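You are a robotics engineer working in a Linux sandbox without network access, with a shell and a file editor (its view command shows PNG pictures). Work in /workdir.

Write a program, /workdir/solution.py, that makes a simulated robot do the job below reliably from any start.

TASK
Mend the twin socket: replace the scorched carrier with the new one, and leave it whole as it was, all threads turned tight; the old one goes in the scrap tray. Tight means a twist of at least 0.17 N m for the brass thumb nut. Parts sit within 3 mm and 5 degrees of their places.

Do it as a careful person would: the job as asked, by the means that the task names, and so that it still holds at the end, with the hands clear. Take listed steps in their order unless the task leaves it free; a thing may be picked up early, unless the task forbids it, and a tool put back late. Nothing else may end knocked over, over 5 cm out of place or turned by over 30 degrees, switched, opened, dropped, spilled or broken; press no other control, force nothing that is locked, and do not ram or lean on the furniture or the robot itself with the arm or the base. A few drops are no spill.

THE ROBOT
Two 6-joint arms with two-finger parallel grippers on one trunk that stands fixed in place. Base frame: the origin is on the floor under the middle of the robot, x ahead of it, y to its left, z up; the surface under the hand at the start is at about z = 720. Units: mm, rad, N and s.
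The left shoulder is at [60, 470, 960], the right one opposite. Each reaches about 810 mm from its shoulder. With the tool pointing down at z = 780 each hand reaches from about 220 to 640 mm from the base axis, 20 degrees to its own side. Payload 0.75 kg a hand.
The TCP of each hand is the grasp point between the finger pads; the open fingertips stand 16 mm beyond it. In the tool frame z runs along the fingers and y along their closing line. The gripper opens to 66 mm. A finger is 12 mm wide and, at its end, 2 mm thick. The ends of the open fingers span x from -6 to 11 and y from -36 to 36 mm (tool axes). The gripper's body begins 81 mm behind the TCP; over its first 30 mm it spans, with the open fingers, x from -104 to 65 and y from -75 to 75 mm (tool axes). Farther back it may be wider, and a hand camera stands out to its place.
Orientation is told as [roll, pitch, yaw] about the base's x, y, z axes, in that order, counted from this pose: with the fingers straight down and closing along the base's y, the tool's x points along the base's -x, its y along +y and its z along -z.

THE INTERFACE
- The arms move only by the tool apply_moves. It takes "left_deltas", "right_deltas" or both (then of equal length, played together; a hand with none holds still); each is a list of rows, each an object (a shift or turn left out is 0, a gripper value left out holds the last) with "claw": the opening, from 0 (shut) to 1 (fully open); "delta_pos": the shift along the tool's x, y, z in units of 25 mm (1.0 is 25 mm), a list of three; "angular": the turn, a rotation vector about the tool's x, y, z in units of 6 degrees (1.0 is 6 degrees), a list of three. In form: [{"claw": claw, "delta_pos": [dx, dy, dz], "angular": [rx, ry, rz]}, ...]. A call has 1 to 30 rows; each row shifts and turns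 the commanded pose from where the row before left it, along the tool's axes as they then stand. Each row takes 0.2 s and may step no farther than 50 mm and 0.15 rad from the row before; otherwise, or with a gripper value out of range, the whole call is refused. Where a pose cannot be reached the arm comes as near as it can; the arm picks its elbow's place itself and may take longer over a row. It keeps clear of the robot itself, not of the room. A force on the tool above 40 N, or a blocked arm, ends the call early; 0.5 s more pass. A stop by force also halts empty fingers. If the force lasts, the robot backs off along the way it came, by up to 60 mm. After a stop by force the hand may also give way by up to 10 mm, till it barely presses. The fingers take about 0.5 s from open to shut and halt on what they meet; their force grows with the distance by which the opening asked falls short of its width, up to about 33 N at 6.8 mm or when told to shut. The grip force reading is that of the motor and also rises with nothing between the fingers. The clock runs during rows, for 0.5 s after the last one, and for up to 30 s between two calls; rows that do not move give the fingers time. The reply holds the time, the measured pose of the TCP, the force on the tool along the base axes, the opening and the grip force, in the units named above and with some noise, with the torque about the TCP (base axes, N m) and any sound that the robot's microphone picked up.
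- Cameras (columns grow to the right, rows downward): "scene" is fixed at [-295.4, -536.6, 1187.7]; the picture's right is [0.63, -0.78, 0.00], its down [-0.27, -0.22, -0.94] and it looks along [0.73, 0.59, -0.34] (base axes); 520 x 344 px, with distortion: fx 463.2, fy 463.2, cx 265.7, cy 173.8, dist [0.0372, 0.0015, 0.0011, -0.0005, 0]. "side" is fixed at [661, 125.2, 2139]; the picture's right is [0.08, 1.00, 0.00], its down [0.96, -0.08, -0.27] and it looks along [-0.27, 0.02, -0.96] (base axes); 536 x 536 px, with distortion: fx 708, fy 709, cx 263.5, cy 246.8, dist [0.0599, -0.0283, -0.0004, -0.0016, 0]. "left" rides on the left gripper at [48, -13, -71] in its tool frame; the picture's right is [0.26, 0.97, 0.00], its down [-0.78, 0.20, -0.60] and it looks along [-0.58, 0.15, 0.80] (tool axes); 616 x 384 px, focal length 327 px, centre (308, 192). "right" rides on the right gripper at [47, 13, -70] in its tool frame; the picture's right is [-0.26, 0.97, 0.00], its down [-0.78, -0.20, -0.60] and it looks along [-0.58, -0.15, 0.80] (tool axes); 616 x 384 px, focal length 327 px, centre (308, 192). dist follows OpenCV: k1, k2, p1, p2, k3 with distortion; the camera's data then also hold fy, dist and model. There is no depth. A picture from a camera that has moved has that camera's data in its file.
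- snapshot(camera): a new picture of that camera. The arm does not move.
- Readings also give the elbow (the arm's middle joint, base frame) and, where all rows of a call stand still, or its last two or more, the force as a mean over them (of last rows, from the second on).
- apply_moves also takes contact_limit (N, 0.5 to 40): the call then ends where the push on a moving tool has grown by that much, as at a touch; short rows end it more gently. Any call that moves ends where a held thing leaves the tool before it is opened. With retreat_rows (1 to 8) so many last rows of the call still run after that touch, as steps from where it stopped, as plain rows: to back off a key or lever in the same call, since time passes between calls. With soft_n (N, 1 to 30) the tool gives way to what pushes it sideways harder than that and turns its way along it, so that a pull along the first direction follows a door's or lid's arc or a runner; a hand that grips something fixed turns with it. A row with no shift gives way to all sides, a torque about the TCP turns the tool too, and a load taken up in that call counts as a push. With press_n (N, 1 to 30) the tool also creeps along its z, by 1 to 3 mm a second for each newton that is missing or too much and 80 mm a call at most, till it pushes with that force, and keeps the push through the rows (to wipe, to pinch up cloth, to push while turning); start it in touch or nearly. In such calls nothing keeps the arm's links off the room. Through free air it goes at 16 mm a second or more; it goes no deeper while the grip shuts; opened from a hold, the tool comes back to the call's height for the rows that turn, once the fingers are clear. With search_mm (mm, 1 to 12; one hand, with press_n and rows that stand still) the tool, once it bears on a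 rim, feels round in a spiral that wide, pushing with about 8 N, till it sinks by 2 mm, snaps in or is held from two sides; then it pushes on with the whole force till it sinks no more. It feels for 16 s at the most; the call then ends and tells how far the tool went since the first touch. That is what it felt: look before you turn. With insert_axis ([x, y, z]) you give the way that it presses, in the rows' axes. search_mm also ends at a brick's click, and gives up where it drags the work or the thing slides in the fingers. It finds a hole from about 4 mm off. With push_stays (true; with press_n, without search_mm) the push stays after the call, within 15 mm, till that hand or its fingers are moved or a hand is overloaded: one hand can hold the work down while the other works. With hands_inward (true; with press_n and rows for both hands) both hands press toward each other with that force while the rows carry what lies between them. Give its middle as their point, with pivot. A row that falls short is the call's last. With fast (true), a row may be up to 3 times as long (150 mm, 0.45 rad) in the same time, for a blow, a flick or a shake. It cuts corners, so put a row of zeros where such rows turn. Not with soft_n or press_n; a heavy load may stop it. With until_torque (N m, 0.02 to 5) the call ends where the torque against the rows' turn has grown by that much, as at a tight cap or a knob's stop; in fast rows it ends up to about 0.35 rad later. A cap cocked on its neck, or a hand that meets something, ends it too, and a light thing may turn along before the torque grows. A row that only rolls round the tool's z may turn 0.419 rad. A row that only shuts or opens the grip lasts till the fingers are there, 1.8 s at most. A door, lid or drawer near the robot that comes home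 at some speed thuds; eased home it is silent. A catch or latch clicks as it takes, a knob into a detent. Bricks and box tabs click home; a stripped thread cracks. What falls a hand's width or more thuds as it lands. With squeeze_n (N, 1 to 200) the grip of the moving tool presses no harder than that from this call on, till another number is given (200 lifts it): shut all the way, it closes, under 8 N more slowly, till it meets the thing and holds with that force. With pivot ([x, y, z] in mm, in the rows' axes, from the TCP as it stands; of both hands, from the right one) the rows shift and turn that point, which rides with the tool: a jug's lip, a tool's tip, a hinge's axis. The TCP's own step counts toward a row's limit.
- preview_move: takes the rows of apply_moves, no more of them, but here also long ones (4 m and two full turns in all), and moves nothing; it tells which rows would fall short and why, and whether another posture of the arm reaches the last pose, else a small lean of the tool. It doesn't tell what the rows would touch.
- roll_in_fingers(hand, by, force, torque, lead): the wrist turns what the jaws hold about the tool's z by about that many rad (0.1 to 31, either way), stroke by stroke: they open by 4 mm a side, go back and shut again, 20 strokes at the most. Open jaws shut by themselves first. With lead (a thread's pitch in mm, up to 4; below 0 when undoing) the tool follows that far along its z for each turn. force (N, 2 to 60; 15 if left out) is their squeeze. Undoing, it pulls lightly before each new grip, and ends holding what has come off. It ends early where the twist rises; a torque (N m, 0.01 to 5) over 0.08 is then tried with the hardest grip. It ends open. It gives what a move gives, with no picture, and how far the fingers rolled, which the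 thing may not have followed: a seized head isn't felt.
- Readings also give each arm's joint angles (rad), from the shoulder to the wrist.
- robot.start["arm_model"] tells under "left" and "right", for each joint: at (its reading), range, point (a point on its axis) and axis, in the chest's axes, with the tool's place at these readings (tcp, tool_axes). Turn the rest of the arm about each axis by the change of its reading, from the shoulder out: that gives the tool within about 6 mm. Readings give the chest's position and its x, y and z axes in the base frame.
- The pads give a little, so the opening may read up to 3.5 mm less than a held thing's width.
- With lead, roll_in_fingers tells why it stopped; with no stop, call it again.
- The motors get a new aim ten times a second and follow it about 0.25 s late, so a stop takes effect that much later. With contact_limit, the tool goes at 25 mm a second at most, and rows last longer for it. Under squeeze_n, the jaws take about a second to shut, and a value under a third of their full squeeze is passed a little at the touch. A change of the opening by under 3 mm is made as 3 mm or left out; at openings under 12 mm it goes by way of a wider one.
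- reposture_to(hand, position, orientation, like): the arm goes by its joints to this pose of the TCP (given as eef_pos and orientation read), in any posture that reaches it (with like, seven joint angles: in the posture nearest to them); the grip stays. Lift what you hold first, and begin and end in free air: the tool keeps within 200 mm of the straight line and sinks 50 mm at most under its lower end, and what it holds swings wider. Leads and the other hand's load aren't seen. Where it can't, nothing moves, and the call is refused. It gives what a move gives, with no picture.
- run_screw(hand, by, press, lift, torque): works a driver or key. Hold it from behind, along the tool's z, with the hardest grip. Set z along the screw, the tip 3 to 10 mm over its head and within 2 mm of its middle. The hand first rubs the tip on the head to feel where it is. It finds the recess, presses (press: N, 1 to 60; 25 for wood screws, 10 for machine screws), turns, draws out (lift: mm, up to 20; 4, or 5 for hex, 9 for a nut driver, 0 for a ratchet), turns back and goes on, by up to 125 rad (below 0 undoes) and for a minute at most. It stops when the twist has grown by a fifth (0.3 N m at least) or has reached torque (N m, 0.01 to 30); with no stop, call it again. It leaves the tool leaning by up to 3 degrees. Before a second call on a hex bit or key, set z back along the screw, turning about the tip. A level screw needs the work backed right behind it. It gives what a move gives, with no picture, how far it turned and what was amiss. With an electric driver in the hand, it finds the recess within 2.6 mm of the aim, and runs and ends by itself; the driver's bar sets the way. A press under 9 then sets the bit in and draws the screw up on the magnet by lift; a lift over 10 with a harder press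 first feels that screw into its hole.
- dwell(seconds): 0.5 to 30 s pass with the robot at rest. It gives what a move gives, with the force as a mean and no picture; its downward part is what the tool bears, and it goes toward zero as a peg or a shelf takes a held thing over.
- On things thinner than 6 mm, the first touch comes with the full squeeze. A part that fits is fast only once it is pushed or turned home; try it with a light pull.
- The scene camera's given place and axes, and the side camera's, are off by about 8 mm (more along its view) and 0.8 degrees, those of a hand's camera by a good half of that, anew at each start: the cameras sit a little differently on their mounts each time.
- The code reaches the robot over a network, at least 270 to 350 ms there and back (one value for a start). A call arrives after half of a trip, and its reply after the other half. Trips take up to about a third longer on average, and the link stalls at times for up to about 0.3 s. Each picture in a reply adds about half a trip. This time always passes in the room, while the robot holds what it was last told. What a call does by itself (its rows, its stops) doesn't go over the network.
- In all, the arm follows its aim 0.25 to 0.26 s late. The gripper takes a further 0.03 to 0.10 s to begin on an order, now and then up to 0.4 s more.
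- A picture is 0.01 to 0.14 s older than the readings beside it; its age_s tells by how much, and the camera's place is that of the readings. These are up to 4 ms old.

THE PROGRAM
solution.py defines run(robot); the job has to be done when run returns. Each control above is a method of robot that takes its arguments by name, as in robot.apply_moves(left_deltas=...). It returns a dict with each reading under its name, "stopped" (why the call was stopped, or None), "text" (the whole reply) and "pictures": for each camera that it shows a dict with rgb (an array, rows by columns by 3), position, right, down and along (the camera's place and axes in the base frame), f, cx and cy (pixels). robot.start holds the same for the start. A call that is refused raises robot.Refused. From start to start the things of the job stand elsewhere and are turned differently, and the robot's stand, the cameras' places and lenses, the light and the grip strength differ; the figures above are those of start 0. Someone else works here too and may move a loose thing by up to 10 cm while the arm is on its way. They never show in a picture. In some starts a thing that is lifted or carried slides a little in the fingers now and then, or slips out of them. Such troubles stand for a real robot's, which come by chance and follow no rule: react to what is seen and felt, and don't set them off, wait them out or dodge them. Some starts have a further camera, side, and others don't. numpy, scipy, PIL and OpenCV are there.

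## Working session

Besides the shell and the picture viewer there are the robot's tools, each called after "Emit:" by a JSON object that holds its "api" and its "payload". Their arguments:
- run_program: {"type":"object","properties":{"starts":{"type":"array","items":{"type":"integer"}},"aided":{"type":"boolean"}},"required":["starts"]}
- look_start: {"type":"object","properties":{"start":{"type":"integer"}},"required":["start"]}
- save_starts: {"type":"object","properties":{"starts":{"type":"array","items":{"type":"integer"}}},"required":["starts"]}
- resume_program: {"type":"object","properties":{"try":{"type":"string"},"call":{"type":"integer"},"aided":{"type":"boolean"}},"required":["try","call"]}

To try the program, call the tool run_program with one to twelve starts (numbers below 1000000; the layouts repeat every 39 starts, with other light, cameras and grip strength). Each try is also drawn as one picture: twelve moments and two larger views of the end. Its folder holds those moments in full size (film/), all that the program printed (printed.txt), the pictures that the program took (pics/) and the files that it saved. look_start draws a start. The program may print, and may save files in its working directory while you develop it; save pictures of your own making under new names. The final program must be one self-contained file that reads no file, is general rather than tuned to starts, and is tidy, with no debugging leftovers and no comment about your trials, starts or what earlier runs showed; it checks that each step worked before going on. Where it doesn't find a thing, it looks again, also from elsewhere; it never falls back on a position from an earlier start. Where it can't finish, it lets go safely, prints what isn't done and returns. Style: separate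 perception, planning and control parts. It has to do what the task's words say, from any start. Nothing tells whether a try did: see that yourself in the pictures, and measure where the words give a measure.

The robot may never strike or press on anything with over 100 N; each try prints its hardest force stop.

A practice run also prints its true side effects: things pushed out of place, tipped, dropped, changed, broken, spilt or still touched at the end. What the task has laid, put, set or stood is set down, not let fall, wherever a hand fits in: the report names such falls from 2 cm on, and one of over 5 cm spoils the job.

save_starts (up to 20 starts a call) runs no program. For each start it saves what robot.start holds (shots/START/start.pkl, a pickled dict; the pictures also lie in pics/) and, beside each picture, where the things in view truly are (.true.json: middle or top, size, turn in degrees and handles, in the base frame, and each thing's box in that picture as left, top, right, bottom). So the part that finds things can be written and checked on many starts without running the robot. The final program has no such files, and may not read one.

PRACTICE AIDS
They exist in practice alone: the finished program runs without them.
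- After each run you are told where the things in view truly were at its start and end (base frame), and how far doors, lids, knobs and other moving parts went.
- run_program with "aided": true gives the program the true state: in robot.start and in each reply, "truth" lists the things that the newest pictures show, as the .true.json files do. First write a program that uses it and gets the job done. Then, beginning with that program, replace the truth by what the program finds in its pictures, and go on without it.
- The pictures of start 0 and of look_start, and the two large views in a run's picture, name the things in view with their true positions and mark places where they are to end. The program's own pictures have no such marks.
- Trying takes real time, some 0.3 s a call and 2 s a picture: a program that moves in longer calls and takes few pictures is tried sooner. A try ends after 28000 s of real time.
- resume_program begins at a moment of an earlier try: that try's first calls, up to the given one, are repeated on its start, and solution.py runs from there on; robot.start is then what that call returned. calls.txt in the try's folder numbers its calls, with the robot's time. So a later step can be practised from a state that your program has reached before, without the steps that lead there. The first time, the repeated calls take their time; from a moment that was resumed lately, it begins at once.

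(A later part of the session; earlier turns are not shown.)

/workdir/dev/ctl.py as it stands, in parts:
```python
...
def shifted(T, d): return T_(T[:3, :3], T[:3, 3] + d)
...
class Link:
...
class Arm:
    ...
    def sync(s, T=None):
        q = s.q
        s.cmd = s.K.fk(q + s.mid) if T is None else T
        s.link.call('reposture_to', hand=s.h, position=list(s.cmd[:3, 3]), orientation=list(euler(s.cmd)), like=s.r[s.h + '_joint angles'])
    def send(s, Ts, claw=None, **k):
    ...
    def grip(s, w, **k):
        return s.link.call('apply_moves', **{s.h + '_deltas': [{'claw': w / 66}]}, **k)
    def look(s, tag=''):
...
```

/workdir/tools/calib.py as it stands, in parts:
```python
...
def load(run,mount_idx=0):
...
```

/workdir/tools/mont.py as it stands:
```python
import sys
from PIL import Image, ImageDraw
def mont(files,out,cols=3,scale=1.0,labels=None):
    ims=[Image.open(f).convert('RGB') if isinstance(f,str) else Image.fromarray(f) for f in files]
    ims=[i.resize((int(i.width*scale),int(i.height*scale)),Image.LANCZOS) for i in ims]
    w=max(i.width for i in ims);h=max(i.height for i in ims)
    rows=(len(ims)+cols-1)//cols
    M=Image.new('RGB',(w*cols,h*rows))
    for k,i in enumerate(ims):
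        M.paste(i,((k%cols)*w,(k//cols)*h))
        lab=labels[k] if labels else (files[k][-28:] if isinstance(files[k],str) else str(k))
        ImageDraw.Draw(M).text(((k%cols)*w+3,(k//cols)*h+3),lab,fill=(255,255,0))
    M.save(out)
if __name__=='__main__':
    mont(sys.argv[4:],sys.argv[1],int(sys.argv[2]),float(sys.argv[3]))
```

```bash
cd /workdir && cat dev/kin.py dev/ctl.py
```

```text
import numpy as np
from scipy.spatial.transform import Rotation as Rot
R0=np.diag([-1.,1,-1])
def T_(R=np.eye(3),p=(0,0,0)):
    T=np.eye(4);T[:3,:3]=R;T[:3,3]=p;return T
def inv(T): return T_(T[:3,:3].T,-T[:3,:3].T@T[:3,3])
def rv(v): return Rot.from_rotvec(v).as_matrix()
def logR(R): return Rot.from_matrix(R).as_rotvec()
def pose(r,h):
    return T_(Rot.from_euler('xyz',r[h+'_orientation']).as_matrix()@R0,r[h+'_eef_pos'])
def euler(T): return Rot.from_matrix(T[:3,:3]@R0).as_euler('xyz')
def ortho(R):
    u,_,v=np.linalg.svd(R);return u@v
J6=[0,1,3,4,5,6]
class Kin:
    def __init__(s,start,h):
        m=start['arm_model'][h]
        C=np.array(start['chest axes']).T;c=np.array(start['chest position'])
        s.at=np.array(m['at'])[J6];s.range=np.array(m['range'])[J6]
        s.pt=np.array(m['point'])[J6]+c;s.ax=np.array(m['axis'])[J6];s.ax/=np.linalg.norm(s.ax,axis=1)[:,None]
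        s.T0=T_(ortho(np.array(m['tool_axes']).T),np.array(m['tcp'])+c)
    def fk(s,q,jac=False):
        T=np.eye(4);P=[];A=[]
        for k in range(6):
            P.append(T[:3,:3]@s.pt[k]+T[:3,3]);A.append(T[:3,:3]@s.ax[k])
            R=rv(s.ax[k]*(q[k]-s.at[k]));T=T@T_(R,s.pt[k]-R@s.pt[k])
        T=T@s.T0
        if not jac: return T
        A=np.array(A);P=np.array(P)
        return T,np.vstack([np.cross(A,T[:3,3]-P).T,A.T])
    def ik(s,T,q):
        q=np.array(q,float);W=np.array([1,1,1,200,200,200.])
        for _ in range(50):
            F,J=s.fk(q,True)
            e=np.r_[T[:3,3]-F[:3,3],logR(T[:3,:3]@F[:3,:3].T)]*W
            if np.abs(e).max()<1e-3:break
            J=J*W[:,None]
            d=np.linalg.solve(J.T@J+np.eye(6)*1,J.T@e)
            q+=d/max(1,np.abs(d).max()/.3)
        return q
from models import *
import pickle
np.set_printoptions(precision=2,suppress=True,linewidth=200)
Z = np.array([0, 0, 1.])
def down(p, yaw): return T_(rv([0, 0, yaw]) @ R0, p)
def shifted(T, d): return T_(T[:3, :3], T[:3, 3] + d)
def between(A, B, f): return T_(rv(logR(B[:3, :3] @ A[:3, :3].T) * f) @ A[:3, :3], A[:3, 3] + (B[:3, 3] - A[:3, 3]) * f)
def gap(A, B): return np.r_[B[:3, 3] - A[:3, 3], logR(B[:3, :3] @ A[:3, :3].T)]
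SHOTS = []
class Link:
    def __init__(s, robot):
        s.robot = robot; s.r = robot.start
    def call(s, name, **k):
        r = getattr(s.robot, name)(**k)
        if 'time_s' in r: s.r = r
        return r

class Arm:
    def __init__(s, link, h, start=None):
        s.link, s.h = link, h
        start = start or link.r
        s.K = Kin(start, h)
        s.cmd = s.read
        s.mid = np.array([0, -.015, -.005, 0, 0, 0]); s.half = np.array([.004, .014, .008, .004, .005, .004])
        s.P = np.array([np.diag([m, w]) ** 2 for m, w in zip([.002, .01, .006, .002, .003, .002], [.002, .006, .004, .002, .002, .002])])
        s.dR, s.dp = np.eye(3), np.zeros(3)
        V = View(start['pictures'][h])
        s.given = inv(V.pose) @ pose(start, h)
        s.mount = fit_mount(V, start, h).T
        s.verbose = False
    @property
    def r(s): return s.link.r
    @property
    def read(s): return pose(s.r, s.h)
    @property
    def width(s): return s.r[s.h + '_gripper_width']
    @property
    def force(s): return np.array(s.r.get(s.h + '_mean force', s.r[s.h + '_ft_force']))
    @property
    def q(s): return s.K.ik(s.read, np.array(s.r[s.h + '_joint angles'])[J6])
    def true(s, T=None):
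        T = s.read if T is None else T
        return T_(s.dR @ T[:3, :3], T[:3, 3] + s.dp)
    def as_read(s, T): return T_(s.dR.T @ T[:3, :3], T[:3, 3] - s.dp)
    def sync(s, T=None):
        q = s.q
        s.cmd = s.K.fk(q + s.mid) if T is None else T
        s.link.call('reposture_to', hand=s.h, position=list(s.cmd[:3, 3]), orientation=list(euler(s.cmd)), like=s.r[s.h + '_joint angles'])
    def send(s, Ts, claw=None, **k):
        rows, last = [], s.cmd
        for N in Ts:
            d = inv(last) @ N; last = N
            rows.append({'delta_pos': list(d[:3, 3] / 25), 'angular': list(logR(d[:3, :3]) / np.radians(6))} if np.abs(d - np.eye(4)).max() > 1e-7 else {})
        if claw is not None: rows[0]['claw'] = claw / 66
        for i in range(0, len(rows), 30):
            r = s.link.call('apply_moves', **{s.h + '_deltas': rows[i:i + 30]}, **k)
            if r['stopped']:
                print('STOP', r['stopped']); break
        s.cmd = last
        return r
    def learn(s, q0, qc, way, travel):
        q = s.q
        for j in range(6):
            s.P[j, 0, 0] += (s.half[j] * (.12 + travel / 300)) ** 2
            s.P[j, 1, 1] += (s.half[j] * .04) ** 2
            lag = qc[j] - q[j]
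            if way[j] and ((q[j] - q0[j]) * way[j] > .003 or (lag - s.mid[j]) * way[j] > s.half[j]):
                H = np.array([1, way[j]])
                G = s.P[j] @ H / (H @ s.P[j] @ H + .0022 ** 2)
                e = lag - s.mid[j] - way[j] * s.half[j]
                s.mid[j] += G[0] * e; s.half[j] = np.clip(s.half[j] + G[1] * e, .002, .04)
                s.P[j] -= np.outer(G, H @ s.P[j])
    def follow(s, qs, hold=1, learn=True, ease=0., still=.0015, **k):
        q0 = s.q
        lag = s.K.ik(s.cmd, q0) - q0
        lag = np.clip(lag, s.mid - .6 * s.half, s.mid + .6 * s.half)
        way = np.zeros(6); ref = q0.copy(); Ts = []
        for q in qs:
            new = np.abs(q - ref) > still
            way[new] = np.sign(q - ref)[new]; ref[new] = q[new]
            lag = np.where(way != 0, s.mid + way * s.half, lag)
            Ts.append(s.K.fk(q + lag))
        qc = qs[-1] + lag
        Ts += Ts[-1:] * hold
        if ease: Ts.append(s.K.fk(qc - way * s.half * ease))
        r = s.send(Ts, **k)
        if learn and not r['stopped']: s.learn(q0, qc, way, np.linalg.norm(s.read[:3, 3] - s.K.fk(q0)[:3, 3]))
        return r
    def line(s, T, step=20, **k):
        A, T = s.read, s.as_read(T)
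        g = gap(A, T)
        n = int(max(1, np.ceil(np.linalg.norm(g[:3]) / step), np.ceil(np.linalg.norm(g[3:]) / .09)))
        qs, q = [], s.q
        for f in np.r_[np.arange(1, n) / n, ([1 - .3 / n] if n > 1 else []), 1]:
            q = s.K.ik(between(A, T, f), q); qs.append(q)
        return s.follow(qs, **k)
    def settle(s, T, xy=.5, z=1.5, ang=.012, tries=8, **k):
        W = 1 / np.array([xy, xy, z, ang, ang, ang])
        for i in range(tries):
            e = gap(s.read, s.as_read(T))
            if s.verbose: print('   settle', i, e[:3], e[3:] * 1e3)
            if np.hypot(*e[:2]) < xy and abs(e[2]) < z and np.abs(e[3:]).max() < ang: return i
            q = s.q
            J = s.K.fk(q, True)[1] * W[:, None]
            best = None
            for m in range(1, 64):
                use = np.array([m >> j & 1 for j in range(6)], bool)
                dq = np.zeros(6); dq[use] = np.linalg.lstsq(J[:, use], e * W, rcond=None)[0]
                cost = np.sum((J @ dq - e * W) ** 2) + np.sum((J[:, use] * .0016) ** 2) * .5
                if best is None or cost < best[0]: best = cost, dq
            s.follow([q + best[1] * .9], hold=2, ease=.6, still=1e-6, **k)
        return tries
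    def goto(s, T, **k):
        s.line(T); return s.settle(T, **k)
    def grip(s, w, **k):
        return s.link.call('apply_moves', **{s.h + '_deltas': [{'claw': w / 66}]}, **k)
    def look(s, tag=''):
        p = s.link.call('snapshot', camera=s.h)
        V = View(p['pictures'][s.h]); mask_fingers(V, s.mount, s.width)
        V.read = V.pose @ s.given
        V.cam = s.true(V.read) @ inv(s.mount)
        V.truth = p.get('truth')
        SHOTS.append(dict(tag=tag, pic=p['pictures'][s.h], r={k: v for k, v in s.r.items() if k != 'pictures'}, truth=p.get('truth'), h=s.h, tool=s.mount, cam=V.cam))
        pickle.dump(SHOTS, open('shots.pkl', 'wb'))
        return V
    def anchor(s, V, T_cam, T_world):
        V.cam = T_world @ inv(T_cam)
        true = V.cam @ s.mount
        s.dR, s.dp = true[:3, :3] @ V.read[:3, :3].T, true[:3, 3] - V.read[:3, 3]
```

```bash
cd /workdir && cat dev/vis.py dev/models.py
```

```text
from kin import *
import cv2
from scipy.ndimage import map_coordinates

# colour channels in which a thing stands out from what lies around it
WOOD, WHITE, BRASS, DARK, GREEN, LIGHT = range(6)
CHANNELS = np.array([[1, -1, 0], [0, 0, .6], [.25, .5, -.75], [-.2, -.2, -.2], [-1, 1, 0], [.2, .2, .2]], np.float32)

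def apply(T, P): return np.asarray(P) @ T[:3, :3].T + T[:3, 3]
def unit(v): return v / (np.linalg.norm(v, axis=-1, keepdims=True) + 1e-12)

class View:
    def __init__(self, pic):
        self.rgb = np.asarray(pic['rgb'], np.float32)
        self.h, self.w = self.rgb.shape[:2]
        self.f = np.array([pic['f'], pic.get('fy', pic['f'])])
        self.c = np.array([pic['cx'], pic['cy']])
        self.dist = pic.get('dist')
        self.pose = T_(ortho(np.array([pic['right'], pic['down'], pic['along']], float).T), pic['position'])
        self.planes = cv2.GaussianBlur(self.rgb, (0, 0), .7) @ CHANNELS.T
        self.blind = np.zeros((self.h, self.w), bool)
        self._grad = {}
    def project(self, P):
        x = P[..., :2] / np.maximum(P[..., 2:], 5.)
        if self.dist is not None:
            k1, k2, p1, p2, _ = self.dist
            r2 = np.minimum((x * x).sum(-1, keepdims=True), 1.5)
            x = x * (1 + k1 * r2 + k2 * r2 * r2)
        return x * self.f + self.c
    def sees(self, uv, margin=3):
        u, v = uv[..., 0], uv[..., 1]
        ok = (u > margin) & (v > margin) & (u < self.w - 1 - margin) & (v < self.h - 1 - margin)
        return ok & ~self.blind[np.clip(v + .5, 0, self.h - 1).astype(int), np.clip(u + .5, 0, self.w - 1).astype(int)]
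    def gradient(self, blur):
        if blur not in self._grad:
            g = [cv2.GaussianBlur(np.ascontiguousarray(self.planes[..., k]), (0, 0), blur) for k in range(len(CHANNELS))]
            self._grad[blur] = np.array([[cv2.Sobel(p, -1, 1, 0), cv2.Sobel(p, -1, 0, 1)] for p in g]).transpose(0, 2, 3, 1) * (blur / 8)
        return self._grad[blur]

class Shape:
    """edges(eye) gives points, tangents and outward directions; hides() tells which points it covers."""
    channel = None; weight = 1.; step = 3.; solid = True
    def __init__(self, at=np.eye(4), **k):
        self.at = at if np.shape(at) == (4, 4) else T_(p=at)
        self.__dict__.update(k)

def segment(a, b, out, step):
    a, b = np.asarray(a, float), np.asarray(b, float)
    n = max(2, int(np.linalg.norm(b - a) / step))
    P = a + (b - a) * ((np.arange(n) + .5) / n)[:, None]
    return P, np.tile(unit(b - a), (n, 1)), np.tile(np.asarray(out, float), (n, 1))

def joined(parts):
    if not parts: return np.zeros((0, 3)), np.zeros((0, 3)), np.zeros((0, 3))
    return [np.concatenate(x) for x in zip(*parts)]

class Box(Shape):
    r = 0.; crease = False; foot = True
    def edges(self, eye):
        half = np.array(self.size) / 2 - self.r
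        parts = []
        for a in range(3):
            b, c = (a + 1) % 3, (a + 2) % 3
            for sb in (-1, 1):
                for sc in (-1, 1):
                    mid = np.zeros(3); mid[b] = sb * half[b]; mid[c] = sc * half[c]
                    fb, fc = sb * (eye - mid)[b] > 0, sc * (eye - mid)[c] > 0
                    top = mid[2] > 0
                    if fb == fc and not (fb and top and self.crease): continue
                    if mid[2] < 0 and not self.foot: continue
                    t = np.eye(3)[a]
                    out = unit(np.cross(t, eye - mid))
                    out *= np.sign(out @ (np.sign(mid) * [1, 1, 0] if fb == fc else np.sign(mid)) + 1e-9)
                    mid = mid + out * self.r
                    parts.append(segment(mid - t * (half[a] - .7), mid + t * (half[a] - .7), out, self.step))
        return joined(parts)
    def hides(self, P, eye):
        half = np.array(self.size) / 2 - (.35 * self.r + .25)
        d = eye - P
        d = np.where(np.abs(d) < 1e-9, 1e-9, d)
        t1, t2 = (-half - P) / d, (half - P) / d
        return np.maximum(np.minimum(t1, t2).max(1), 0) < np.minimum(np.maximum(t1, t2).min(1), 1)

class Cylinder(Shape):
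    """Stands on its origin."""
    ends = True
    def edges(self, eye):
        R, H = self.radius, self.height
        n = max(12, int(2 * np.pi * R / self.step))
        a = (np.arange(n) + .5) * 2 * np.pi / n
        o = np.c_[np.cos(a), np.sin(a), 0 * a]; t = np.c_[-o[:, 1], o[:, 0], 0 * a]
        near = o @ eye > R
        parts = []
        if self.ends:
            parts += [((o * R + [0, 0, H])[~near], t[~near], o[~near]), ((o * R)[near], t[near], o[near])]
        d = np.hypot(*eye[:2])
        if d > R * 1.2:
            for s in (-1, 1):
                b = np.arctan2(eye[1], eye[0]) + s * np.arccos(R / d)
                o = np.array([np.cos(b), np.sin(b), 0])
                parts.append(segment(o * R, o * R + [0, 0, H], o, self.step))
        return joined(parts)
    def hides(self, P, eye):
        d = eye - P
        dz = np.where(np.abs(d[:, 2]) < 1e-9, 1e-9, d[:, 2])
        t1, t2 = (.2 - P[:, 2]) / dz, (self.height - .2 - P[:, 2]) / dz
        lo, hi = np.maximum(np.minimum(t1, t2), 0), np.minimum(np.maximum(t1, t2), 1)
        t = np.clip(-(P[:, :2] * d[:, :2]).sum(1) / ((d[:, :2] ** 2).sum(1) + 1e-9), lo, hi)
        return (lo < hi) & (np.linalg.norm(P[:, :2] + d[:, :2] * t[:, None], axis=1) < self.radius - .2)

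class Ring(Shape):
    solid = False; n = 12
    def edges(self, eye):
        a = (np.arange(self.n) + .5) * 2 * np.pi / self.n
        o = np.c_[np.cos(a), np.sin(a), 0 * a]
        return o * self.radius, np.c_[-o[:, 1], o[:, 0], 0 * a], o

class Line(Shape):
    solid = False
    def edges(self, eye):
        return segment(self.a, self.b, self.out, self.step)

def moved(shapes, T, **k):
    return [type(s)(**{**s.__dict__, 'at': T @ s.at, **k}) for s in shapes]

class Outline:
    """The edge points of a model that a camera would see at the pose T (model in camera)."""
    def __init__(self, view, model, T, blockers=(), margin=3):
        eye = inv(T)[:3, 3]
        rows = []
        for i, s in enumerate(model):
            if s.channel is None: continue
            P, t, o = s.edges(apply(inv(s.at), eye))
            R = s.at[:3, :3]
            rows.append(np.c_[apply(s.at, P), t @ R.T, o @ R.T, np.tile([s.channel, s.weight, i], (len(P), 1))])
        A = np.concatenate(rows)
        keep = apply(T, A[:, :3])[:, 2] > 15
        for i, s in enumerate(list(model) + moved(blockers, inv(T))):
            if s.solid:
                L = inv(s.at)
                keep &= ~(s.hides(apply(L, A[:, :3]), apply(L, eye)) & (A[:, 11] != i) & (A[:, 11] >= 0) & ~self._exempt(model, A, i))
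        if margin is not None:
            keep &= view.sees(view.project(apply(T, A[:, :3])), margin)
        A = A[keep]
        self.P, self.channel, self.weight, self.shape = A[:, :3], A[:, 9].astype(int), A[:, 10], A[:, 11].astype(int)
        self.uv = view.project(apply(T, self.P))
        t = unit(view.project(apply(T, self.P + .1 * A[:, 3:6])) - self.uv)
        n = np.c_[-t[:, 1], t[:, 0]]
        self.n = n * np.sign(((view.project(apply(T, self.P + .1 * A[:, 6:9])) - self.uv) * n).sum(1, keepdims=True) + 1e-12)
    @staticmethod
    def _exempt(model, A, i):
        if i >= len(model): return np.zeros(len(A), bool)
        on = np.array([getattr(s, 'on', None) is not None and s.on == getattr(model[i], 'name', '') for s in model])
        return on[A[:, 11].astype(int)]

def edge_peaks(view, O, reach, keep=3):
    """Offsets along each normal at which the picture has a fitting edge, and how clear each is."""
    s = np.arange(-reach - 1.5, reach + 2.)
    t = np.c_[-O.n[:, 1], O.n[:, 0]]
    prof = 0
    for side in (-1.2, 0, 1.2):
        xy = (O.uv + side * t)[:, None] + O.n[:, None] * s[None, :, None]
        prof = prof + map_coordinates(view.planes, [xy[..., 1], xy[..., 0], np.broadcast_to(O.channel[:, None], xy.shape[:2])], order=1, mode='nearest') / 3
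    g = prof[:, :-1] - prof[:, 1:]
    a, b, c = g[:, :-2], g[:, 1:-1], g[:, 2:]
    at = s[1:-2] + .5 + np.clip(.5 * (a - c) / np.minimum(a - 2 * b + c, -1e-6), -.5, .5)
    strength = np.where((b > a) & (b >= c) & (b > 0) & view.sees(O.uv[:, None] + O.n[:, None] * at[..., None], 1), b, 0)
    best = np.argsort(-strength, axis=1)[:, :keep]
    at, strength = np.take_along_axis(at, best, 1), np.take_along_axis(strength, best, 1)
    return at, strength ** 2 / (strength ** 2 + 2.5 ** 2) * (strength / (strength[:, :1] + 1e-6)) ** .5

def nudged(T, x, pivot=np.zeros(3)):
    """T shifted by x[:3] and turned by x[3:] about the pivot, all in the model's axes."""
    R = rv(x[3:])
    return T @ T_(R, x[:3] + pivot - R @ pivot)

def offset(T0, T, pivot=np.zeros(3)):
    D = inv(T0) @ T
    return np.r_[apply(D, pivot) - pivot, logR(D[:3, :3])]

class Fit: pass

def refine(view, model, T, prior, spread, blockers=(), pivot=np.zeros(3), scales=(5, 3, 1.8, 1.2, .9), swell=.6):
    """Fits the model's edges to the picture, starting at T; prior and spread say what was expected."""
    info0 = np.diag(1 / np.r_[spread, swell, swell] ** 2)
    grow = np.zeros(2)
    fit = Fit(); fit.T = T; fit.score = fit.share = 0.; fit.count = 0; fit.cov = np.diag(np.square(spread)); fit.O = None
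    for sigma in scales:
        O = Outline(view, model, T, blockers)
        if len(O.P) < 8: return fit
        at, clear = edge_peaks(view, O, int(2.5 * sigma + 2))
        G = np.c_[(O.channel == WHITE) * 1. + (O.channel == LIGHT) - (O.channel == DARK), (O.channel == BRASS) * 1.]
        for _ in range(3):
            Pc = apply(T, O.P)
            pred = ((view.project(Pc) - O.uv) * O.n).sum(1) + G @ grow
            d = at - pred[:, None]
            like = clear * np.exp(-.5 * (d / sigma) ** 2)
            w = like / (like.sum(1, keepdims=True) + .15)
            nf = O.n * view.f / Pc[:, 2:]
            dP = np.c_[nf, -(nf * Pc[:, :2]).sum(1) / Pc[:, 2]] @ T[:3, :3]
            J = np.c_[dP, np.cross(O.P - pivot, dP), G]
            k = O.weight / (4 * sigma ** 2)
            H = (J * (w.sum(1) * k)[:, None]).T @ J + info0
            x = np.linalg.solve(H, J.T @ ((w * d).sum(1) * k) - info0 @ np.r_[offset(prior, T, pivot), grow])
            T = nudged(T, x[:6], pivot); grow += x[6:]
    hit = (clear * np.exp(-.5 * (d / 1.2) ** 2)).max(1)
    fit.T, fit.O, fit.hit, fit.grow, fit.count = T, O, hit, grow, len(hit)
    fit.resid = (w * d).sum(1) / (w.sum(1) + 1e-6)
    fit.share = (hit * O.weight).sum() / O.weight.sum()
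    fit.score = ((hit - .25) * O.weight).sum() - .5 * np.sum((offset(prior, T, pivot) / spread) ** 2)
    fit.cov = np.linalg.inv(H)[:6, :6]
    return fit

def guesses(view, model, prior, spread, blockers, pivot, count=3, tries=2500):
    """A few distinct poses near the prior whose outlines lie best on the picture's edges."""
    O = Outline(view, model, prior, blockers, margin=-60)
    if len(O.P) < 8: return []
    rng = np.random.default_rng(0)
    pick = rng.permutation(len(O.P))[:160]
    P, n, ch, wt = O.P[pick] - pivot, O.n[pick], O.channel[pick], O.weight[pick]
    def rate(X, blur):
        Q = np.einsum('kij,nj->kni', Rot.from_rotvec(X[:, 3:]).as_matrix(), P) + (X[:, None, :3] + pivot)
        uv = view.project(apply(prior, Q))
        u, v = np.clip(uv[..., 0] + .5, 0, view.w - 1).astype(int), np.clip(uv[..., 1] + .5, 0, view.h - 1).astype(int)
        g = np.maximum(-(view.gradient(blur)[ch, v, u] * n).sum(-1), 0)
        return ((g / (g + 6) - .12) * view.sees(uv, 1) * wt).sum(1) - .15 * ((X / spread) ** 2).sum(1)
    X = rng.normal(size=(tries, 6)) * spread * rng.uniform(.3, 1.3, (tries, 1))
    for blur, jitter in ((6, .3), (4, .18), (2.5, .1), (2.5, 0)):
        X = X[np.argsort(-rate(X, blur))[:40]]
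        if jitter: X = np.r_[X, np.repeat(X, 20, 0) + rng.normal(size=(800, 6)) * spread * jitter * rng.uniform(.2, 1, (800, 1))]
    out, seen = [], []
    for x in X:
        T = nudged(prior, x, pivot); uv = view.project(apply(T, P + pivot))
        if all(np.abs(((uv - s) * n).sum(1)).mean() > 2.5 for s in seen):
            out.append(T); seen.append(uv)
        if len(out) == count: break
    return out

def locate(view, model, prior, spread, blockers=(), pivot=np.zeros(3), **k):
    spread = np.asarray(spread, float); pivot = np.asarray(pivot, float)
    starts = [prior] + guesses(view, model, prior, spread, blockers, pivot)
    return max((refine(view, model, T, prior, spread, blockers, pivot, **k) for T in starts), key=lambda f: f.score)

def sig(xy, z, tilt, yaw): return np.r_[xy, xy, z, np.radians([tilt, tilt, yaw])]

def draw(view, fits, scale=1):
    im = cv2.resize(view.rgb.astype(np.uint8), None, fx=scale, fy=scale, interpolation=cv2.INTER_CUBIC)
    m = cv2.resize(view.blind.astype(np.uint8), None, fx=scale, fy=scale, interpolation=cv2.INTER_NEAREST) > 0
    im[m, 2] = np.minimum(im[m, 2].astype(int) + 50, 255)
    for f in fits:
        if f is None or f.O is None: continue
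        for uv, h in zip(view.project(apply(f.T, f.O.P)), f.hit):
            x, y = ((uv + .5) * scale).astype(int)
            im[y:y + 1 + (scale > 1), x:x + 1 + (scale > 1)] = (0, 200, 255) if h > .4 else (255, 0, 255)
    return im
from vis import *
def fingers(w):
    M = []
    for s in (-1, 1):
        m = lambda x, y, z: np.array([x, s * (y + w / 2), z])
        M += [Line(a=m(8.18, 3.26, 14), b=m(13.93, 14.97, -14), out=[1, s, 0], channel=DARK, step=1.),
              Line(a=m(6, -.13, 17.08), b=m(-2, .02, 16.42), out=[0, -s * .3, 1], channel=DARK, step=.6),
              Line(a=m(-3.1, .21, 14), b=m(-12.96, 2.87, -14), out=[-1, -s, 0], channel=DARK, step=1.)]
    return M
FINGER_HULLS = [[(7.6, 0, 17.2), (7.6, 2.2, 17.2), (-2.3, 0, 16.4), (18.5, 24.3, -36), (-20.7, 5, -36), (-20, 24, -36), (15, 5, -36)],
                [(24, 0, -47), (24, 22, -47), (15, 32, -45), (-20, 32, -45), (-20, 3, -45), (20, 0, -55), (20, 30, -55)]]
def mask_fingers(view, tool, w):
    """tool: the tool's pose in the camera."""
    m = np.zeros((view.h, view.w), np.uint8)
    for s in (-1, 1):
        for hull in FINGER_HULLS:
            P = (np.array(hull, float) + [0, w / 2, 0]) * [1, s, 1]
            cv2.fillConvexPoly(m, cv2.convexHull(np.round(view.project(apply(tool, P))).astype(np.int32)), 1)
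    view.blind = cv2.dilate(m, np.ones((7, 7), np.uint8)) > 0
def fit_mount(V, r, h):
    T = inv(V.pose) @ pose(r, h)
    return locate(V, fingers(r[h + '_gripper_width']), T, sig(4.5, 4.5, .25, .25), pivot=inv(T)[:3, 3], swell=.3)
def block_model():
    return [Box((0,0,-10),size=(200,100,20),r=3,channel=WOOD,step=5,name='block')]+[Ring((s*88,0,0),radius=2.7,channel=DARK,n=8) for s in (-1,1)]
def cover_model():
    return [Box((0,0,20),size=(152,58,40),r=3.5,channel=WHITE,step=4,name='cover')]+[Ring((s*23,t*9.5,31),radius=2.6,channel=DARK,on='cover') for s in (-1,1) for t in (-1,1)]
def nut_model():
    return [Cylinder(radius=11.9,height=12,channel=BRASS,step=2.5)]
```

```bash
cd /workdir && cat tools/show.py tools/calib.py && cat runs/008_start7/printed.txt | tail -40 && cat runs/008_start7/calls.txt | tail -15 && python3 tools/show.py 008 "range(7,13)" 3 .8
```

```text
import sys,pickle,glob
sys.path.insert(0,'/workdir/tools')
from mont import mont
d=sys.argv[1]
if not d.startswith('runs'): d=sorted(glob.glob('/workdir/runs/%s*'%d))[-1]
S=pickle.load(open(d+'/shots.pkl','rb'))
idx=eval(sys.argv[2]) if len(sys.argv)>2 else range(len(S))
cols=int(sys.argv[3]) if len(sys.argv)>3 else 3
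sc=float(sys.argv[4]) if len(sys.argv)>4 else 1
idx=[i for i in idx if i<len(S)]
mont([S[i]['pic']['rgb'] for i in idx],'/tmp/m.png',cols,sc,['%d %s'%(i,S[i]['tag']) for i in idx])
import sys;sys.path.insert(0,'/workdir/dev');sys.path.insert(0,'/workdir/tools')
from models import *
from mont import mont
import pickle
from scipy.spatial import cKDTree
np.set_printoptions(precision=2,suppress=True,linewidth=200)
def calibrate(build,par,free,data,spread,iters=3,psd=2.,first=None):
    """data: list of dict(V,prior,blockers,kw). build(par,**kw)->model"""
    par=dict(par);p0=dict(par)
    for it in range(iters):
        for d in data:
            M=build(par,**d.get('kw',{}))
            if 'T' not in d: f=locate(d['V'],M,d['prior'],first if first is not None else spread,d.get('blockers',()),d.get('pivot',(0,0,0)))
            else: f=refine(d['V'],M,d['T'],d['T'],spread,d.get('blockers',()),scales=(2.5,1.5,1))
            d['T']=f.T;d['fit']=f
        if not free: break
        H=np.eye(len(free))/psd**2;g=-np.array([par[k]-p0[k] for k in free])/psd**2
        for d in data:
            V=d['V'];kw=d.get('kw',{});O=Outline(V,build(par,**kw),d['T'],d.get('blockers',()))
            at,cl=edge_peaks(V,O,4);like=cl*np.exp(-.5*(at/(2.5 if it<iters-2 else 1.3))**2);j=like.argmax(1);w=like.max(1)*O.weight;a=at[np.arange(len(j)),j]
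            def shift(p,T):
                Q=Outline(V,build(p,**kw),T,(),margin=-50);t=cKDTree(np.c_[Q.uv,Q.shape*1e3,Q.n*20]);dist,i=t.query(np.c_[O.uv,O.shape*1e3,O.n*20])
                return np.where(dist<15,((Q.uv[i]-O.uv)*Q.n[i]).sum(1),0)
            J=[np.clip(shift({**par,k:par[k]+.05},d['T'])/.05,-8,8) for k in free]
            e=np.r_[[.05]*3,[5e-4]*3]
            Jp=[((V.project(apply(nudged(d['T'],np.eye(6)[k]*e[k]),O.P))-O.uv)*O.n).sum(1)/e[k] for k in range(6)]
            A=np.array(J+Jp).T;Hh=(A.T*w)@A/2;gg=A.T@(w*a)/2;n=len(free)
            Hh[n:,n:]+=np.diag(1/spread**2);K=Hh[:n,n:]@np.linalg.inv(Hh[n:,n:])
            H+=Hh[:n,:n]-K@Hh[n:,:n];g+=gg[:n]-K@gg[n:]
        x=np.linalg.solve(H,g)
        for k,dx in zip(free,x):par[k]+=dx
    if free: print({k:(round(float(par[k]),2),round(float(s),2)) for k,s in zip(free,np.sqrt(np.diag(np.linalg.inv(H))))})
    return par
def load(run,mount_idx=0):
    import glob
    S=pickle.load(open(sorted(glob.glob('/workdir/runs/%s*'%run))[-1]+'/shots.pkl','rb'))
    mt={}
    for s in S:
        s['V']=V=View(s['pic']);h=s['h']
        if h not in mt: mt[h]=fit_mount(V,s['r'],h).T
        s['tool']=mt[h];mask_fingers(V,mt[h],s['r'][h+'_gripper_width'])
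        s['read']=pose(s['r'],h)
    return S
def tpose(t,dz=0): return T_(rv([0,0,np.radians(t['yaw'])]),np.array(t['centre'])+[0,0,dz])
   settle 0 [-0.45 -0.35 -0.09] [-2.87 -0.59 -0.18]
   settle 1 [ 0.65 -0.25 -0.19] [ 1.33 -3.3   0.73]
   settle 2 [ 0.45 -0.55 -0.39] [ 1.33 -3.3   0.73]
   settle 3 [ 0.35 -0.55 -0.59] [ 1.33 -3.3   0.73]
   settle 4 [-0.55  0.75 -0.69] [ 9.77 -0.17  1.75]
   settle 5 [-0.25 -0.45 -0.59] [ 4.49 -3.2   2.72]
   settle 6 [ 0.05 -0.35 -0.39] [ 5.19 -5.07  1.68]
tries 6 [ 0.05 -0.35 -0.39] [ -0.67 -20.99  -5.97   0.75   1.82  -0.96] [ 3.54 15.62  8.84  2.14  2.76  2.43]
t 0.77 [-1.81  0.67 -0.43] [-1.13 -0.32 -3.34] tool in block [-56.82  -0.93  83.97]
tries 3 [-0.39  0.17 -0.2 ] [ -0.22 -19.99  -8.01   0.23   2.2   -0.29] [ 3.38 15.22  8.49  2.2   2.61  2.06]
t 0.75 [-2.07  0.97 -0.31] [-1.06 -0.31 -3.3 ] tool in block [-64.81   2.69  83.39]
tries 2 [-0.21  0.28  0.66] [ -0.25 -19.03 -10.93  -0.34   2.05  -0.05] [ 3.36 15.81  9.86  2.5   2.73  2.2 ]
t 0.74 [-1.93  1.02 -0.07] [-1.01 -0.24 -3.28] tool in block [-61.38   3.15  79.13]
tries 3 [ 0.05 -0.07  0.21] [ -1.1  -20.6  -12.43   0.16   2.43  -1.71] [ 3.03 14.9   9.36  2.34  2.55  2.  ]
t 0.75 [-2.21  1.   -0.2 ] [-0.98 -0.27 -3.29] tool in block [-60.61  -3.97  80.7 ]
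hover 0.72 [-1.79  0.7  -0.76] [-1.04 -0.56 -3.26] tool in block [-59.25   0.14  71.24]
low 0.68 [-1.68  0.71 -1.41] [-1.12 -0.89 -3.27] tool in block [-60.32  -0.25  57.89]
time_s: 113.8
left_eef_pos: [365.6, 254.2, 799.7]
left_orientation: [0.009, -0.03, 2.457]
left_ft_force: [1.3, -2.9, 0.8]
left_moment: [0.31, 0.04, -0.1]
left_gripper_width: 23.8
left_gripper_force: 22.3
left_joint angles: [0.611, 0.394, 0.0, 1.972, 0.01, 0.803, 3.061]
left_elbow: [200.0, 371.9, 1213.8]
right_eef_pos: [352.0, -39.5, 987.9]
right_orientation: [-0.01, 0.012, 0.0]
right_ft_force: [-0.6, -0.2, 0.3]
right_moment: [0.03, 0.01, -0.02]
right_gripper_width: 66.1
right_gripper_force: 0.0
right_joint angles: [0.974, 0.627, 0.0, 0.88, 0.005, 1.653, 0.972]
right_elbow: [186.0, -285.0, 1167.9]
chest position: [0.1, -0.1, 960.0]
chest axes: [[1.0, 0.0, 0.0], [0.0, 1.0, 0.0], [0.0, 0.0, 1.0]]
fingers rolled: -3.386
strokes: 6
stopped: the arm has no room for the strokes
[{'name': 'brass thumb nut', 'centre': [366.0, 253.0, 787.0], 'size': [25.0, 25.0, 13.0], 'yaw': 99.0, 'tilt': 0, 'foot_top_z': [780.0, 793.0]}, {'name': 'brass thumb nut', 'centre': [399.0, 138.0, 786.0], 'size': [25.0, 25.0, 13.0], 'yaw': -74.0, 'tilt': 0, 'foot_top_z': [780.0, 793.0]}]
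34 49.0 s apply_moves
35 50.6 s apply_moves
36 52.4 s apply_moves
37 54.1 s apply_moves
38 55.8 s apply_moves
39 56.1 s snapshot
40 57.8 s apply_moves
41 59.5 s apply_moves
42 59.9 s snapshot
43 61.5 s apply_moves
44 63.2 s apply_moves
45 64.8 s apply_moves
46 66.6 s apply_moves
47 113.8 s roll_in_fingers
48 114.1 s snapshot
```

View /tmp/m.png

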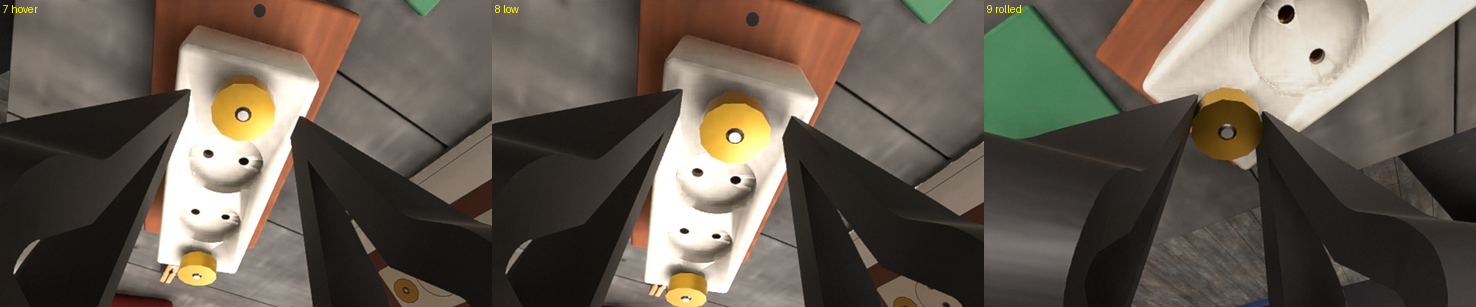

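```bash
cd /workdir && ls runs/008_start7 runs/008_start7/film && grep -A40 "^7\b\|^== 7\|start 7" summ.txt | head -30
```

```text
runs/008_start7:
calls.txt
film
film.png
pics
printed.txt
shots.pkl
solution.py

runs/008_start7/film:
00_0s.png
01_5s.png
02_17s.png
03_23s.png
04_29s.png
05_34s.png
06_44s.png
07_51s.png
08_56s.png
09_61s.png
10_114s.png
11_114s.png
== 7 ['scene', 'right', 'left', 'side'] [388.0, 325.0, 976.0] [351.7, -39.3, 987.9] [0.1, -0.1, 960.0] [ 137.2  960.5 1133. ]
    brass thumb nut [364.0, 252.0, 786.0] [25.0, 25.0, 13.0] -73.0 0 [780.0, 793.0] 
    brass thumb nut [398.0, 137.0, 786.0] [25.0, 25.0, 13.0] -73.0 0 [780.0, 793.0] 
    clothes peg [410.0, 30.0, 725.0] [72.0, 12.0, 10.0] -85.0 0 [720.0, 730.0] 
    contact bar [390.0, 197.0, 758.0] [58.0, 8.0, 20.0] -73.0 0 [748.0, 768.0] 
    cream plug of the power strip [685.0, -35.0, 743.0] [35.0, 37.0, 65.0] -139.0 92 [720.0, 765.0] 
    leaflet [626.0, 345.0, 853.0] [420.0, 193.0, 265.0] -93.0 0 [720.0, 985.0] 
    new carrier [344.0, 386.0, 734.0] [72.0, 42.0, 17.0] -21.0 8 [720.0, 748.0] 
    scrap tray [413.0, -138.0, 734.0] [140.0, 110.0, 28.0] -72.0 0 [720.0, 748.0] 
    socket block [381.0, 194.0, 757.0] [200.0, 100.0, 74.0] -73.0 0 [720.0, 794.0] 
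    socket cover [381.0, 194.0, 760.0] [152.0, 58.0, 40.0] -73.0 0 [740.0, 780.0] 
    spares board [392.0, 383.0, 723.0] [120.0, 90.0, 6.0] -92.0 0 [720.0, 726.0] 
    tape drawer [403.0, 331.0, 606.0] None None None None {'handles': [[238.0, 331.0, 625.0]], 'moves': 'slides', 'axis': [-1.0, 0.0, 0.0], 'now': 0.0, 'shut_open': [0.0, 260.0]}
    tool drawer [403.0, -206.0, 606.0] None None None None {'handles': [[238.0, -206.0, 625.0]], 'moves': 'slides', 'axis': [-1.0, 0.0, 0.0], 'now': 0.0, 'shut_open': [0.0, 260.0]}
== 8 ['scene', 'right', 'left', 'side'] [422.5, 383.0, 990.7] [289.2, -14.1, 943.6] [-0.1, -0.1, 960.0] [  53.4 1376.3 1349.6]
    brass thumb nut [469.0, 247.0, 786.0] [25.0, 25.0, 13.0] -84.0 0 [780.0, 793.0] 
    brass thumb nut [481.0, 128.0, 786.0] [25.0, 25.0, 13.0] -84.0 0 [780.0, 793.0] 
    clothes peg [360.0, 130.0, 725.0] [72.0, 12.0, 10.0] -85.0 0 [720.0, 730.0] 
    contact bar [466.0, 187.0, 758.0] [58.0, 8.0, 20.0] -84.0 0 [748.0, 768.0] 
    contact bar [485.0, 189.0, 758.0] [58.0, 8.0, 20.0] -84.0 0 [748.0, 768.0] 
    cream plug of the power strip [635.0, 65.0, 743.0] [35.0, 37.0, 65.0] -139.0 92 [720.0, 765.0] 
    leaflet [686.0, 464.0, 853.0] [420.0, 193.0, 265.0] -95.0 0 [720.0, 985.0] 
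    new carrier [362.0, 444.0, 734.0] [72.0, 42.0, 17.0] -105.0 9 [720.0, 749.0] 
    scrap tray [384.0, -44.0, 734.0] [140.0, 110.0, 28.0] -125.0 0 [720.0, 748.0] 
    socket block [475.0, 188.0, 757.0] [200.0, 100.0, 74.0] -84.0 0 [720.0, 794.0] 
    socket cover [475.0, 188.0, 760.0] [152.0, 58.0, 40.0] -84.0 0 [740.0, 780.0] 
    spares board [300.0, 465.0, 723.0] [120.0, 90.0, 6.0] -65.0 0 [720.0, 726.0] 
    tape drawer [353.0, 431.0, 606.0] None None None None {'handles': [[188.0, 431.0, 625.0]], 'moves': 'slides', 'axis': [-1.0, 0.0, 0.0], 'now': 0.0, 'shut_open': [0.0, 260.0]}
    tool drawer [353.0, -106.0, 606.0] None None None None {'handles': [[188.0, -106.0, 625.0]], 'moves': 'slides', 'axis': [-1.0, 0.0, 0.0], 'now': 0.0, 'shut_open': [0.0, 260.0]}
== 9 ['scene', 'right', 'left', 'side'] [348.2, 461.8, 975.6] [288.9, 15.3, 942.9] [-0.0, 0.2, 960.1] [-306.9 -465.3 1272.7]
```

View /workdir/runs/008_start7/film.png

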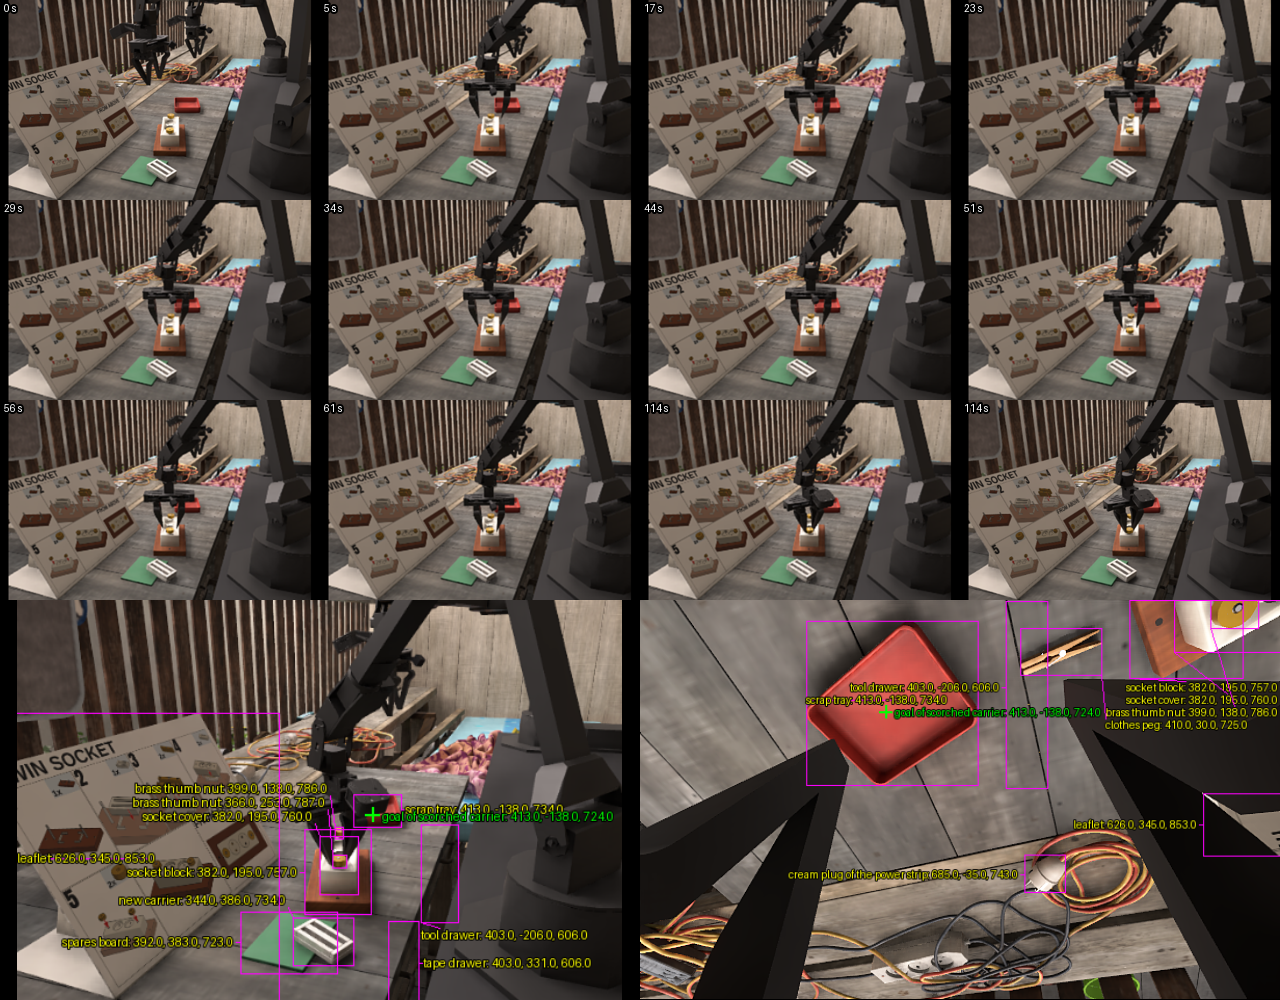

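```bash
cd /workdir && cat > solution.py <<'EOF'
import sys; sys.path.insert(0,'/workdir/dev')
from ctl import *
def things(r,name): return [t for t in r['truth'] if t['name']==name and 'centre' in t]
def run(robot):
    st=pickle.load(open('/workdir/shots/7/start.pkl','rb'))
    L=Link(robot);A=Arm(L,'left',st)
    A.mid=np.array([-1,-20,-11,0,2,-1])/1e3;A.half=np.array([3,15,9,2.3,2.5,2])/1e3
    def show(tag):
        r=L.r;print(tag,r['time_s'],r['left_eef_pos'],'q7',r['left_joint angles'][6],'cmdq7 %.3f'%A.K.ik(A.cmd,A.q)[5],'F',r['left_ft_force'],'M',r['left_moment'],'w',A.width,r['left_gripper_force'],r['stopped'],[l for l in r['text'].split('\n') if 'sound' in l])
    def roll(to,dz=0,step=.4,**k):
        a=to-A.K.ik(A.cmd,A.q)[5];n=int(np.ceil(abs(a)/step))
        Ts=[A.cmd@T_(rv([0,0,-a*i/n]),(0,0,-dz*i/n)) for i in range(1,n+1)]
        A.send(Ts,**k)
    A.sync();show('sync')
    roll(-2.9);show('back')
    for k in range(6):
        A.grip(0);show('shut')
        roll(-2.6,step=.1);show('first')
        roll(2.9);show('rolled')
        C=A.cmd
        A.send([shifted(C,Z*6),shifted(C,Z*10),shifted(C,Z*10)]);show('pull')
        V=A.look('rolled');print([(t['centre'],t['yaw']) for t in things({'truth':V.truth},'brass thumb nut')+things({'truth':V.truth},'socket block')])
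        A.send([C,C]);show('unpull')
        A.grip(40);show('open')
        roll(-2.9);show('back')
EOF
```

```text
(no output)
```

Emit:
{"api": "resume_program", "payload": {"try": "008_start7", "call": 46, "aided": true}}

```text
start 7: the program ran to its end; ended at 159 s after 50 calls; force stops 0; side effects: none; picture: runs/009_start7/film.png
truly, at the start (base frame, mm): socket block middle [381.0, 194.0, 757.0], turned -73.0 degrees; new carrier middle [344.0, 386.0, 734.0], turned -21.0 degrees; socket cover middle [381.0, 194.0, 760.0], turned -73.0 degrees; contact bar middle [390.0, 197.0, 758.0], turned -73.0 degrees; brass thumb nut middle [364.0, 252.0, 786.0], turned -73.0 degrees; brass thumb nut middle [398.0, 137.0, 786.0], turned -73.0 degrees; scrap tray top [413.0, -138.0, 724.0], turned -72.0 degrees; spares board middle [392.0, 383.0, 723.0], turned -92.0 degrees; clothes peg middle [410.0, 30.0, 725.0], turned -85.0 degrees; scrap tray middle [413.0, -138.0, 734.0], turned -72.0 degrees; leaflet middle [626.0, 345.0, 853.0], turned -93.0 degrees; tape drawer middle [403.0, 331.0, 606.0], slid to 0.0 (shut 0.0, open 260.0); cream plug of the power strip middle [685.0, -35.0, 743.0], turned -139.0 degrees; tool drawer middle [403.0, -206.0, 606.0], slid to 0.0 (shut 0.0, open 260.0)
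truly, at the end (base frame, mm): socket block middle [382.0, 225.0, 757.0], turned -77.0 degrees; new carrier middle [347.0, 392.0, 734.0], turned -15.0 degrees; socket cover middle [382.0, 225.0, 760.0], turned -77.0 degrees; contact bar middle [374.0, 224.0, 758.0], turned -78.0 degrees; contact bar middle [392.0, 227.0, 758.0], turned -77.0 degrees; brass thumb nut middle [369.0, 284.0, 788.0], turned 25.0 degrees; brass thumb nut middle [396.0, 167.0, 786.0], turned -77.0 degrees; scrap tray top [413.0, -138.0, 724.0], turned -72.0 degrees; spares board middle [395.0, 394.0, 723.0], turned -86.0 degrees; tape drawer middle [403.0, 331.0, 606.0], slid to 0.0 (shut 0.0, open 260.0); clothes peg middle [410.0, 30.0, 725.0], turned -85.0 degrees; leaflet middle [626.0, 345.0, 853.0], turned -93.0 degrees; scrap tray middle [413.0, -138.0, 734.0], turned -72.0 degrees; cream plug of the power strip middle [685.0, -35.0, 743.0], turned -139.0 degrees; tool drawer middle [403.0, -206.0, 606.0], slid to 0.0 (shut 0.0, open 260.0)
truly, parts that move: tape drawer slides from 0 (shut) to 260 (open) mm: 0 at the start, 0 to 0 on the way, 0 at the end; tool drawer slides from 0 (shut) to 260 (open) mm: 0 at the start, 0 to 0 on the way, 0 at the end
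None []
rolled 120.9 [370.2, 247.9, 805.2] q7 2.889 cmdq7 2.899 F [0.8, -1.3, 0.9] M [-0.05, -0.17, -0.04] w 0.0 26.0 None []
pull 122.3 [365.8, 250.5, 805.5] q7 2.899 cmdq7 2.899 F [2.1, -1.6, -7.4] M [-0.25, -0.31, -0.01] w 0.0 25.7 None []
[([368.0, 283.0, 787.0], -51.0), ([396.0, 167.0, 786.0], -76.0), ([382.0, 225.0, 757.0], -76.0)]
unpull 124.1 [369.3, 248.1, 805.6] q7 2.899 cmdq7 2.899 F [1.5, 0.2, 3.8] M [0.26, 0.28, -0.03] w 0.0 25.8 None []
open 125.3 [370.1, 247.4, 805.4] q7 2.901 cmdq7 2.899 F [2.5, 0.2, 1.5] M [-0.03, 0.01, 0.02] w 40.0 0.1 None []
back 129.2 [370.0, 247.5, 805.3] q7 -2.889 cmdq7 -2.900 F [0.1, -0.1, 0.5] M [0.17, 0.15, -0.05] w 40.0 0.0 None []
shut 130.5 [370.1, 247.5, 805.3] q7 -2.894 cmdq7 -2.900 F [-4.0, 3.2, 0.9] M [-0.24, -0.23, 0.02] w 0.0 26.3 None []
first 131.9 [370.2, 247.5, 805.3] q7 -2.604 cmdq7 -2.600 F [-2.0, 1.2, 1.5] M [-0.04, 0.01, 0.02] w 0.0 25.9 None []
rolled 135.6 [369.8, 247.7, 805.1] q7 2.887 cmdq7 2.899 F [-2.8, 0.4, 0.5] M [-0.1, -0.26, -0.04] w 0.0 25.8 None []
pull 137.1 [365.9, 250.5, 805.3] q7 2.901 cmdq7 2.899 F [-2.1, 1.6, -6.4] M [-0.22, -0.31, 0.05] w 0.0 25.7 None []
[([368.0, 284.0, 788.0], -19.0), ([396.0, 167.0, 786.0], -76.0), ([382.0, 225.0, 757.0], -77.0)]
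unpull 138.8 [369.2, 248.1, 805.5] q7 2.902 cmdq7 2.899 F [-0.9, 1.5, 2.3] M [0.21, 0.34, 0.04] w 0.0 26.2 None []
open 140.1 [369.7, 247.5, 805.5] q7 2.901 cmdq7 2.899 F [0.7, -2.7, 2.3] M [0.27, 0.3, -0.02] w 40.0 0.1 None []
back 144.1 [369.9, 247.1, 805.2] q7 -2.885 cmdq7 -2.900 F [0.0, 0.2, 2.8] M [0.04, 0.13, 0.09] w 40.0 0.1 None []
shut 145.3 [369.9, 247.4, 805.0] q7 -2.889 cmdq7 -2.900 F [1.2, -0.4, 1.2] M [0.02, 0.16, 0.07] w 0.0 25.8 None []
first 146.8 [369.9, 247.5, 805.0] q7 -2.601 cmdq7 -2.600 F [-1.6, 1.8, 0.8] M [-0.19, -0.24, -0.01] w 0.0 25.8 None []
rolled 150.4 [369.6, 247.7, 804.9] q7 2.889 cmdq7 2.899 F [-2.4, 0.3, 1.9] M [-0.01, 0.01, -0.03] w 0.0 25.5 None []
pull 151.9 [365.2, 250.6, 805.1] q7 2.897 cmdq7 2.899 F [-0.4, 0.0, -7.5] M [-0.23, -0.34, -0.04] w 0.0 25.6 None []
[([368.0, 284.0, 788.0], 6.0), ([396.0, 167.0, 786.0], -77.0), ([382.0, 225.0, 757.0], -77.0)]
unpull 153.7 [368.3, 248.2, 805.5] q7 2.901 cmdq7 2.899 F [1.2, -0.7, 2.6] M [0.18, 0.31, -0.02] w 0.0 26.0 None []
open 154.9 [368.4, 247.8, 805.4] q7 2.899 cmdq7 2.899 F [1.9, -1.8, 1.7] M [0.27, 0.28, -0.02] w 40.0 0.0 None []
back 158.8 [369.7, 247.2, 805.1] q7 -2.878 cmdq7 -2.900 F [-3.7, 3.3, 0.3] M [-0.18, -0.08, 0.08] w 40.0 0.0 None []
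```

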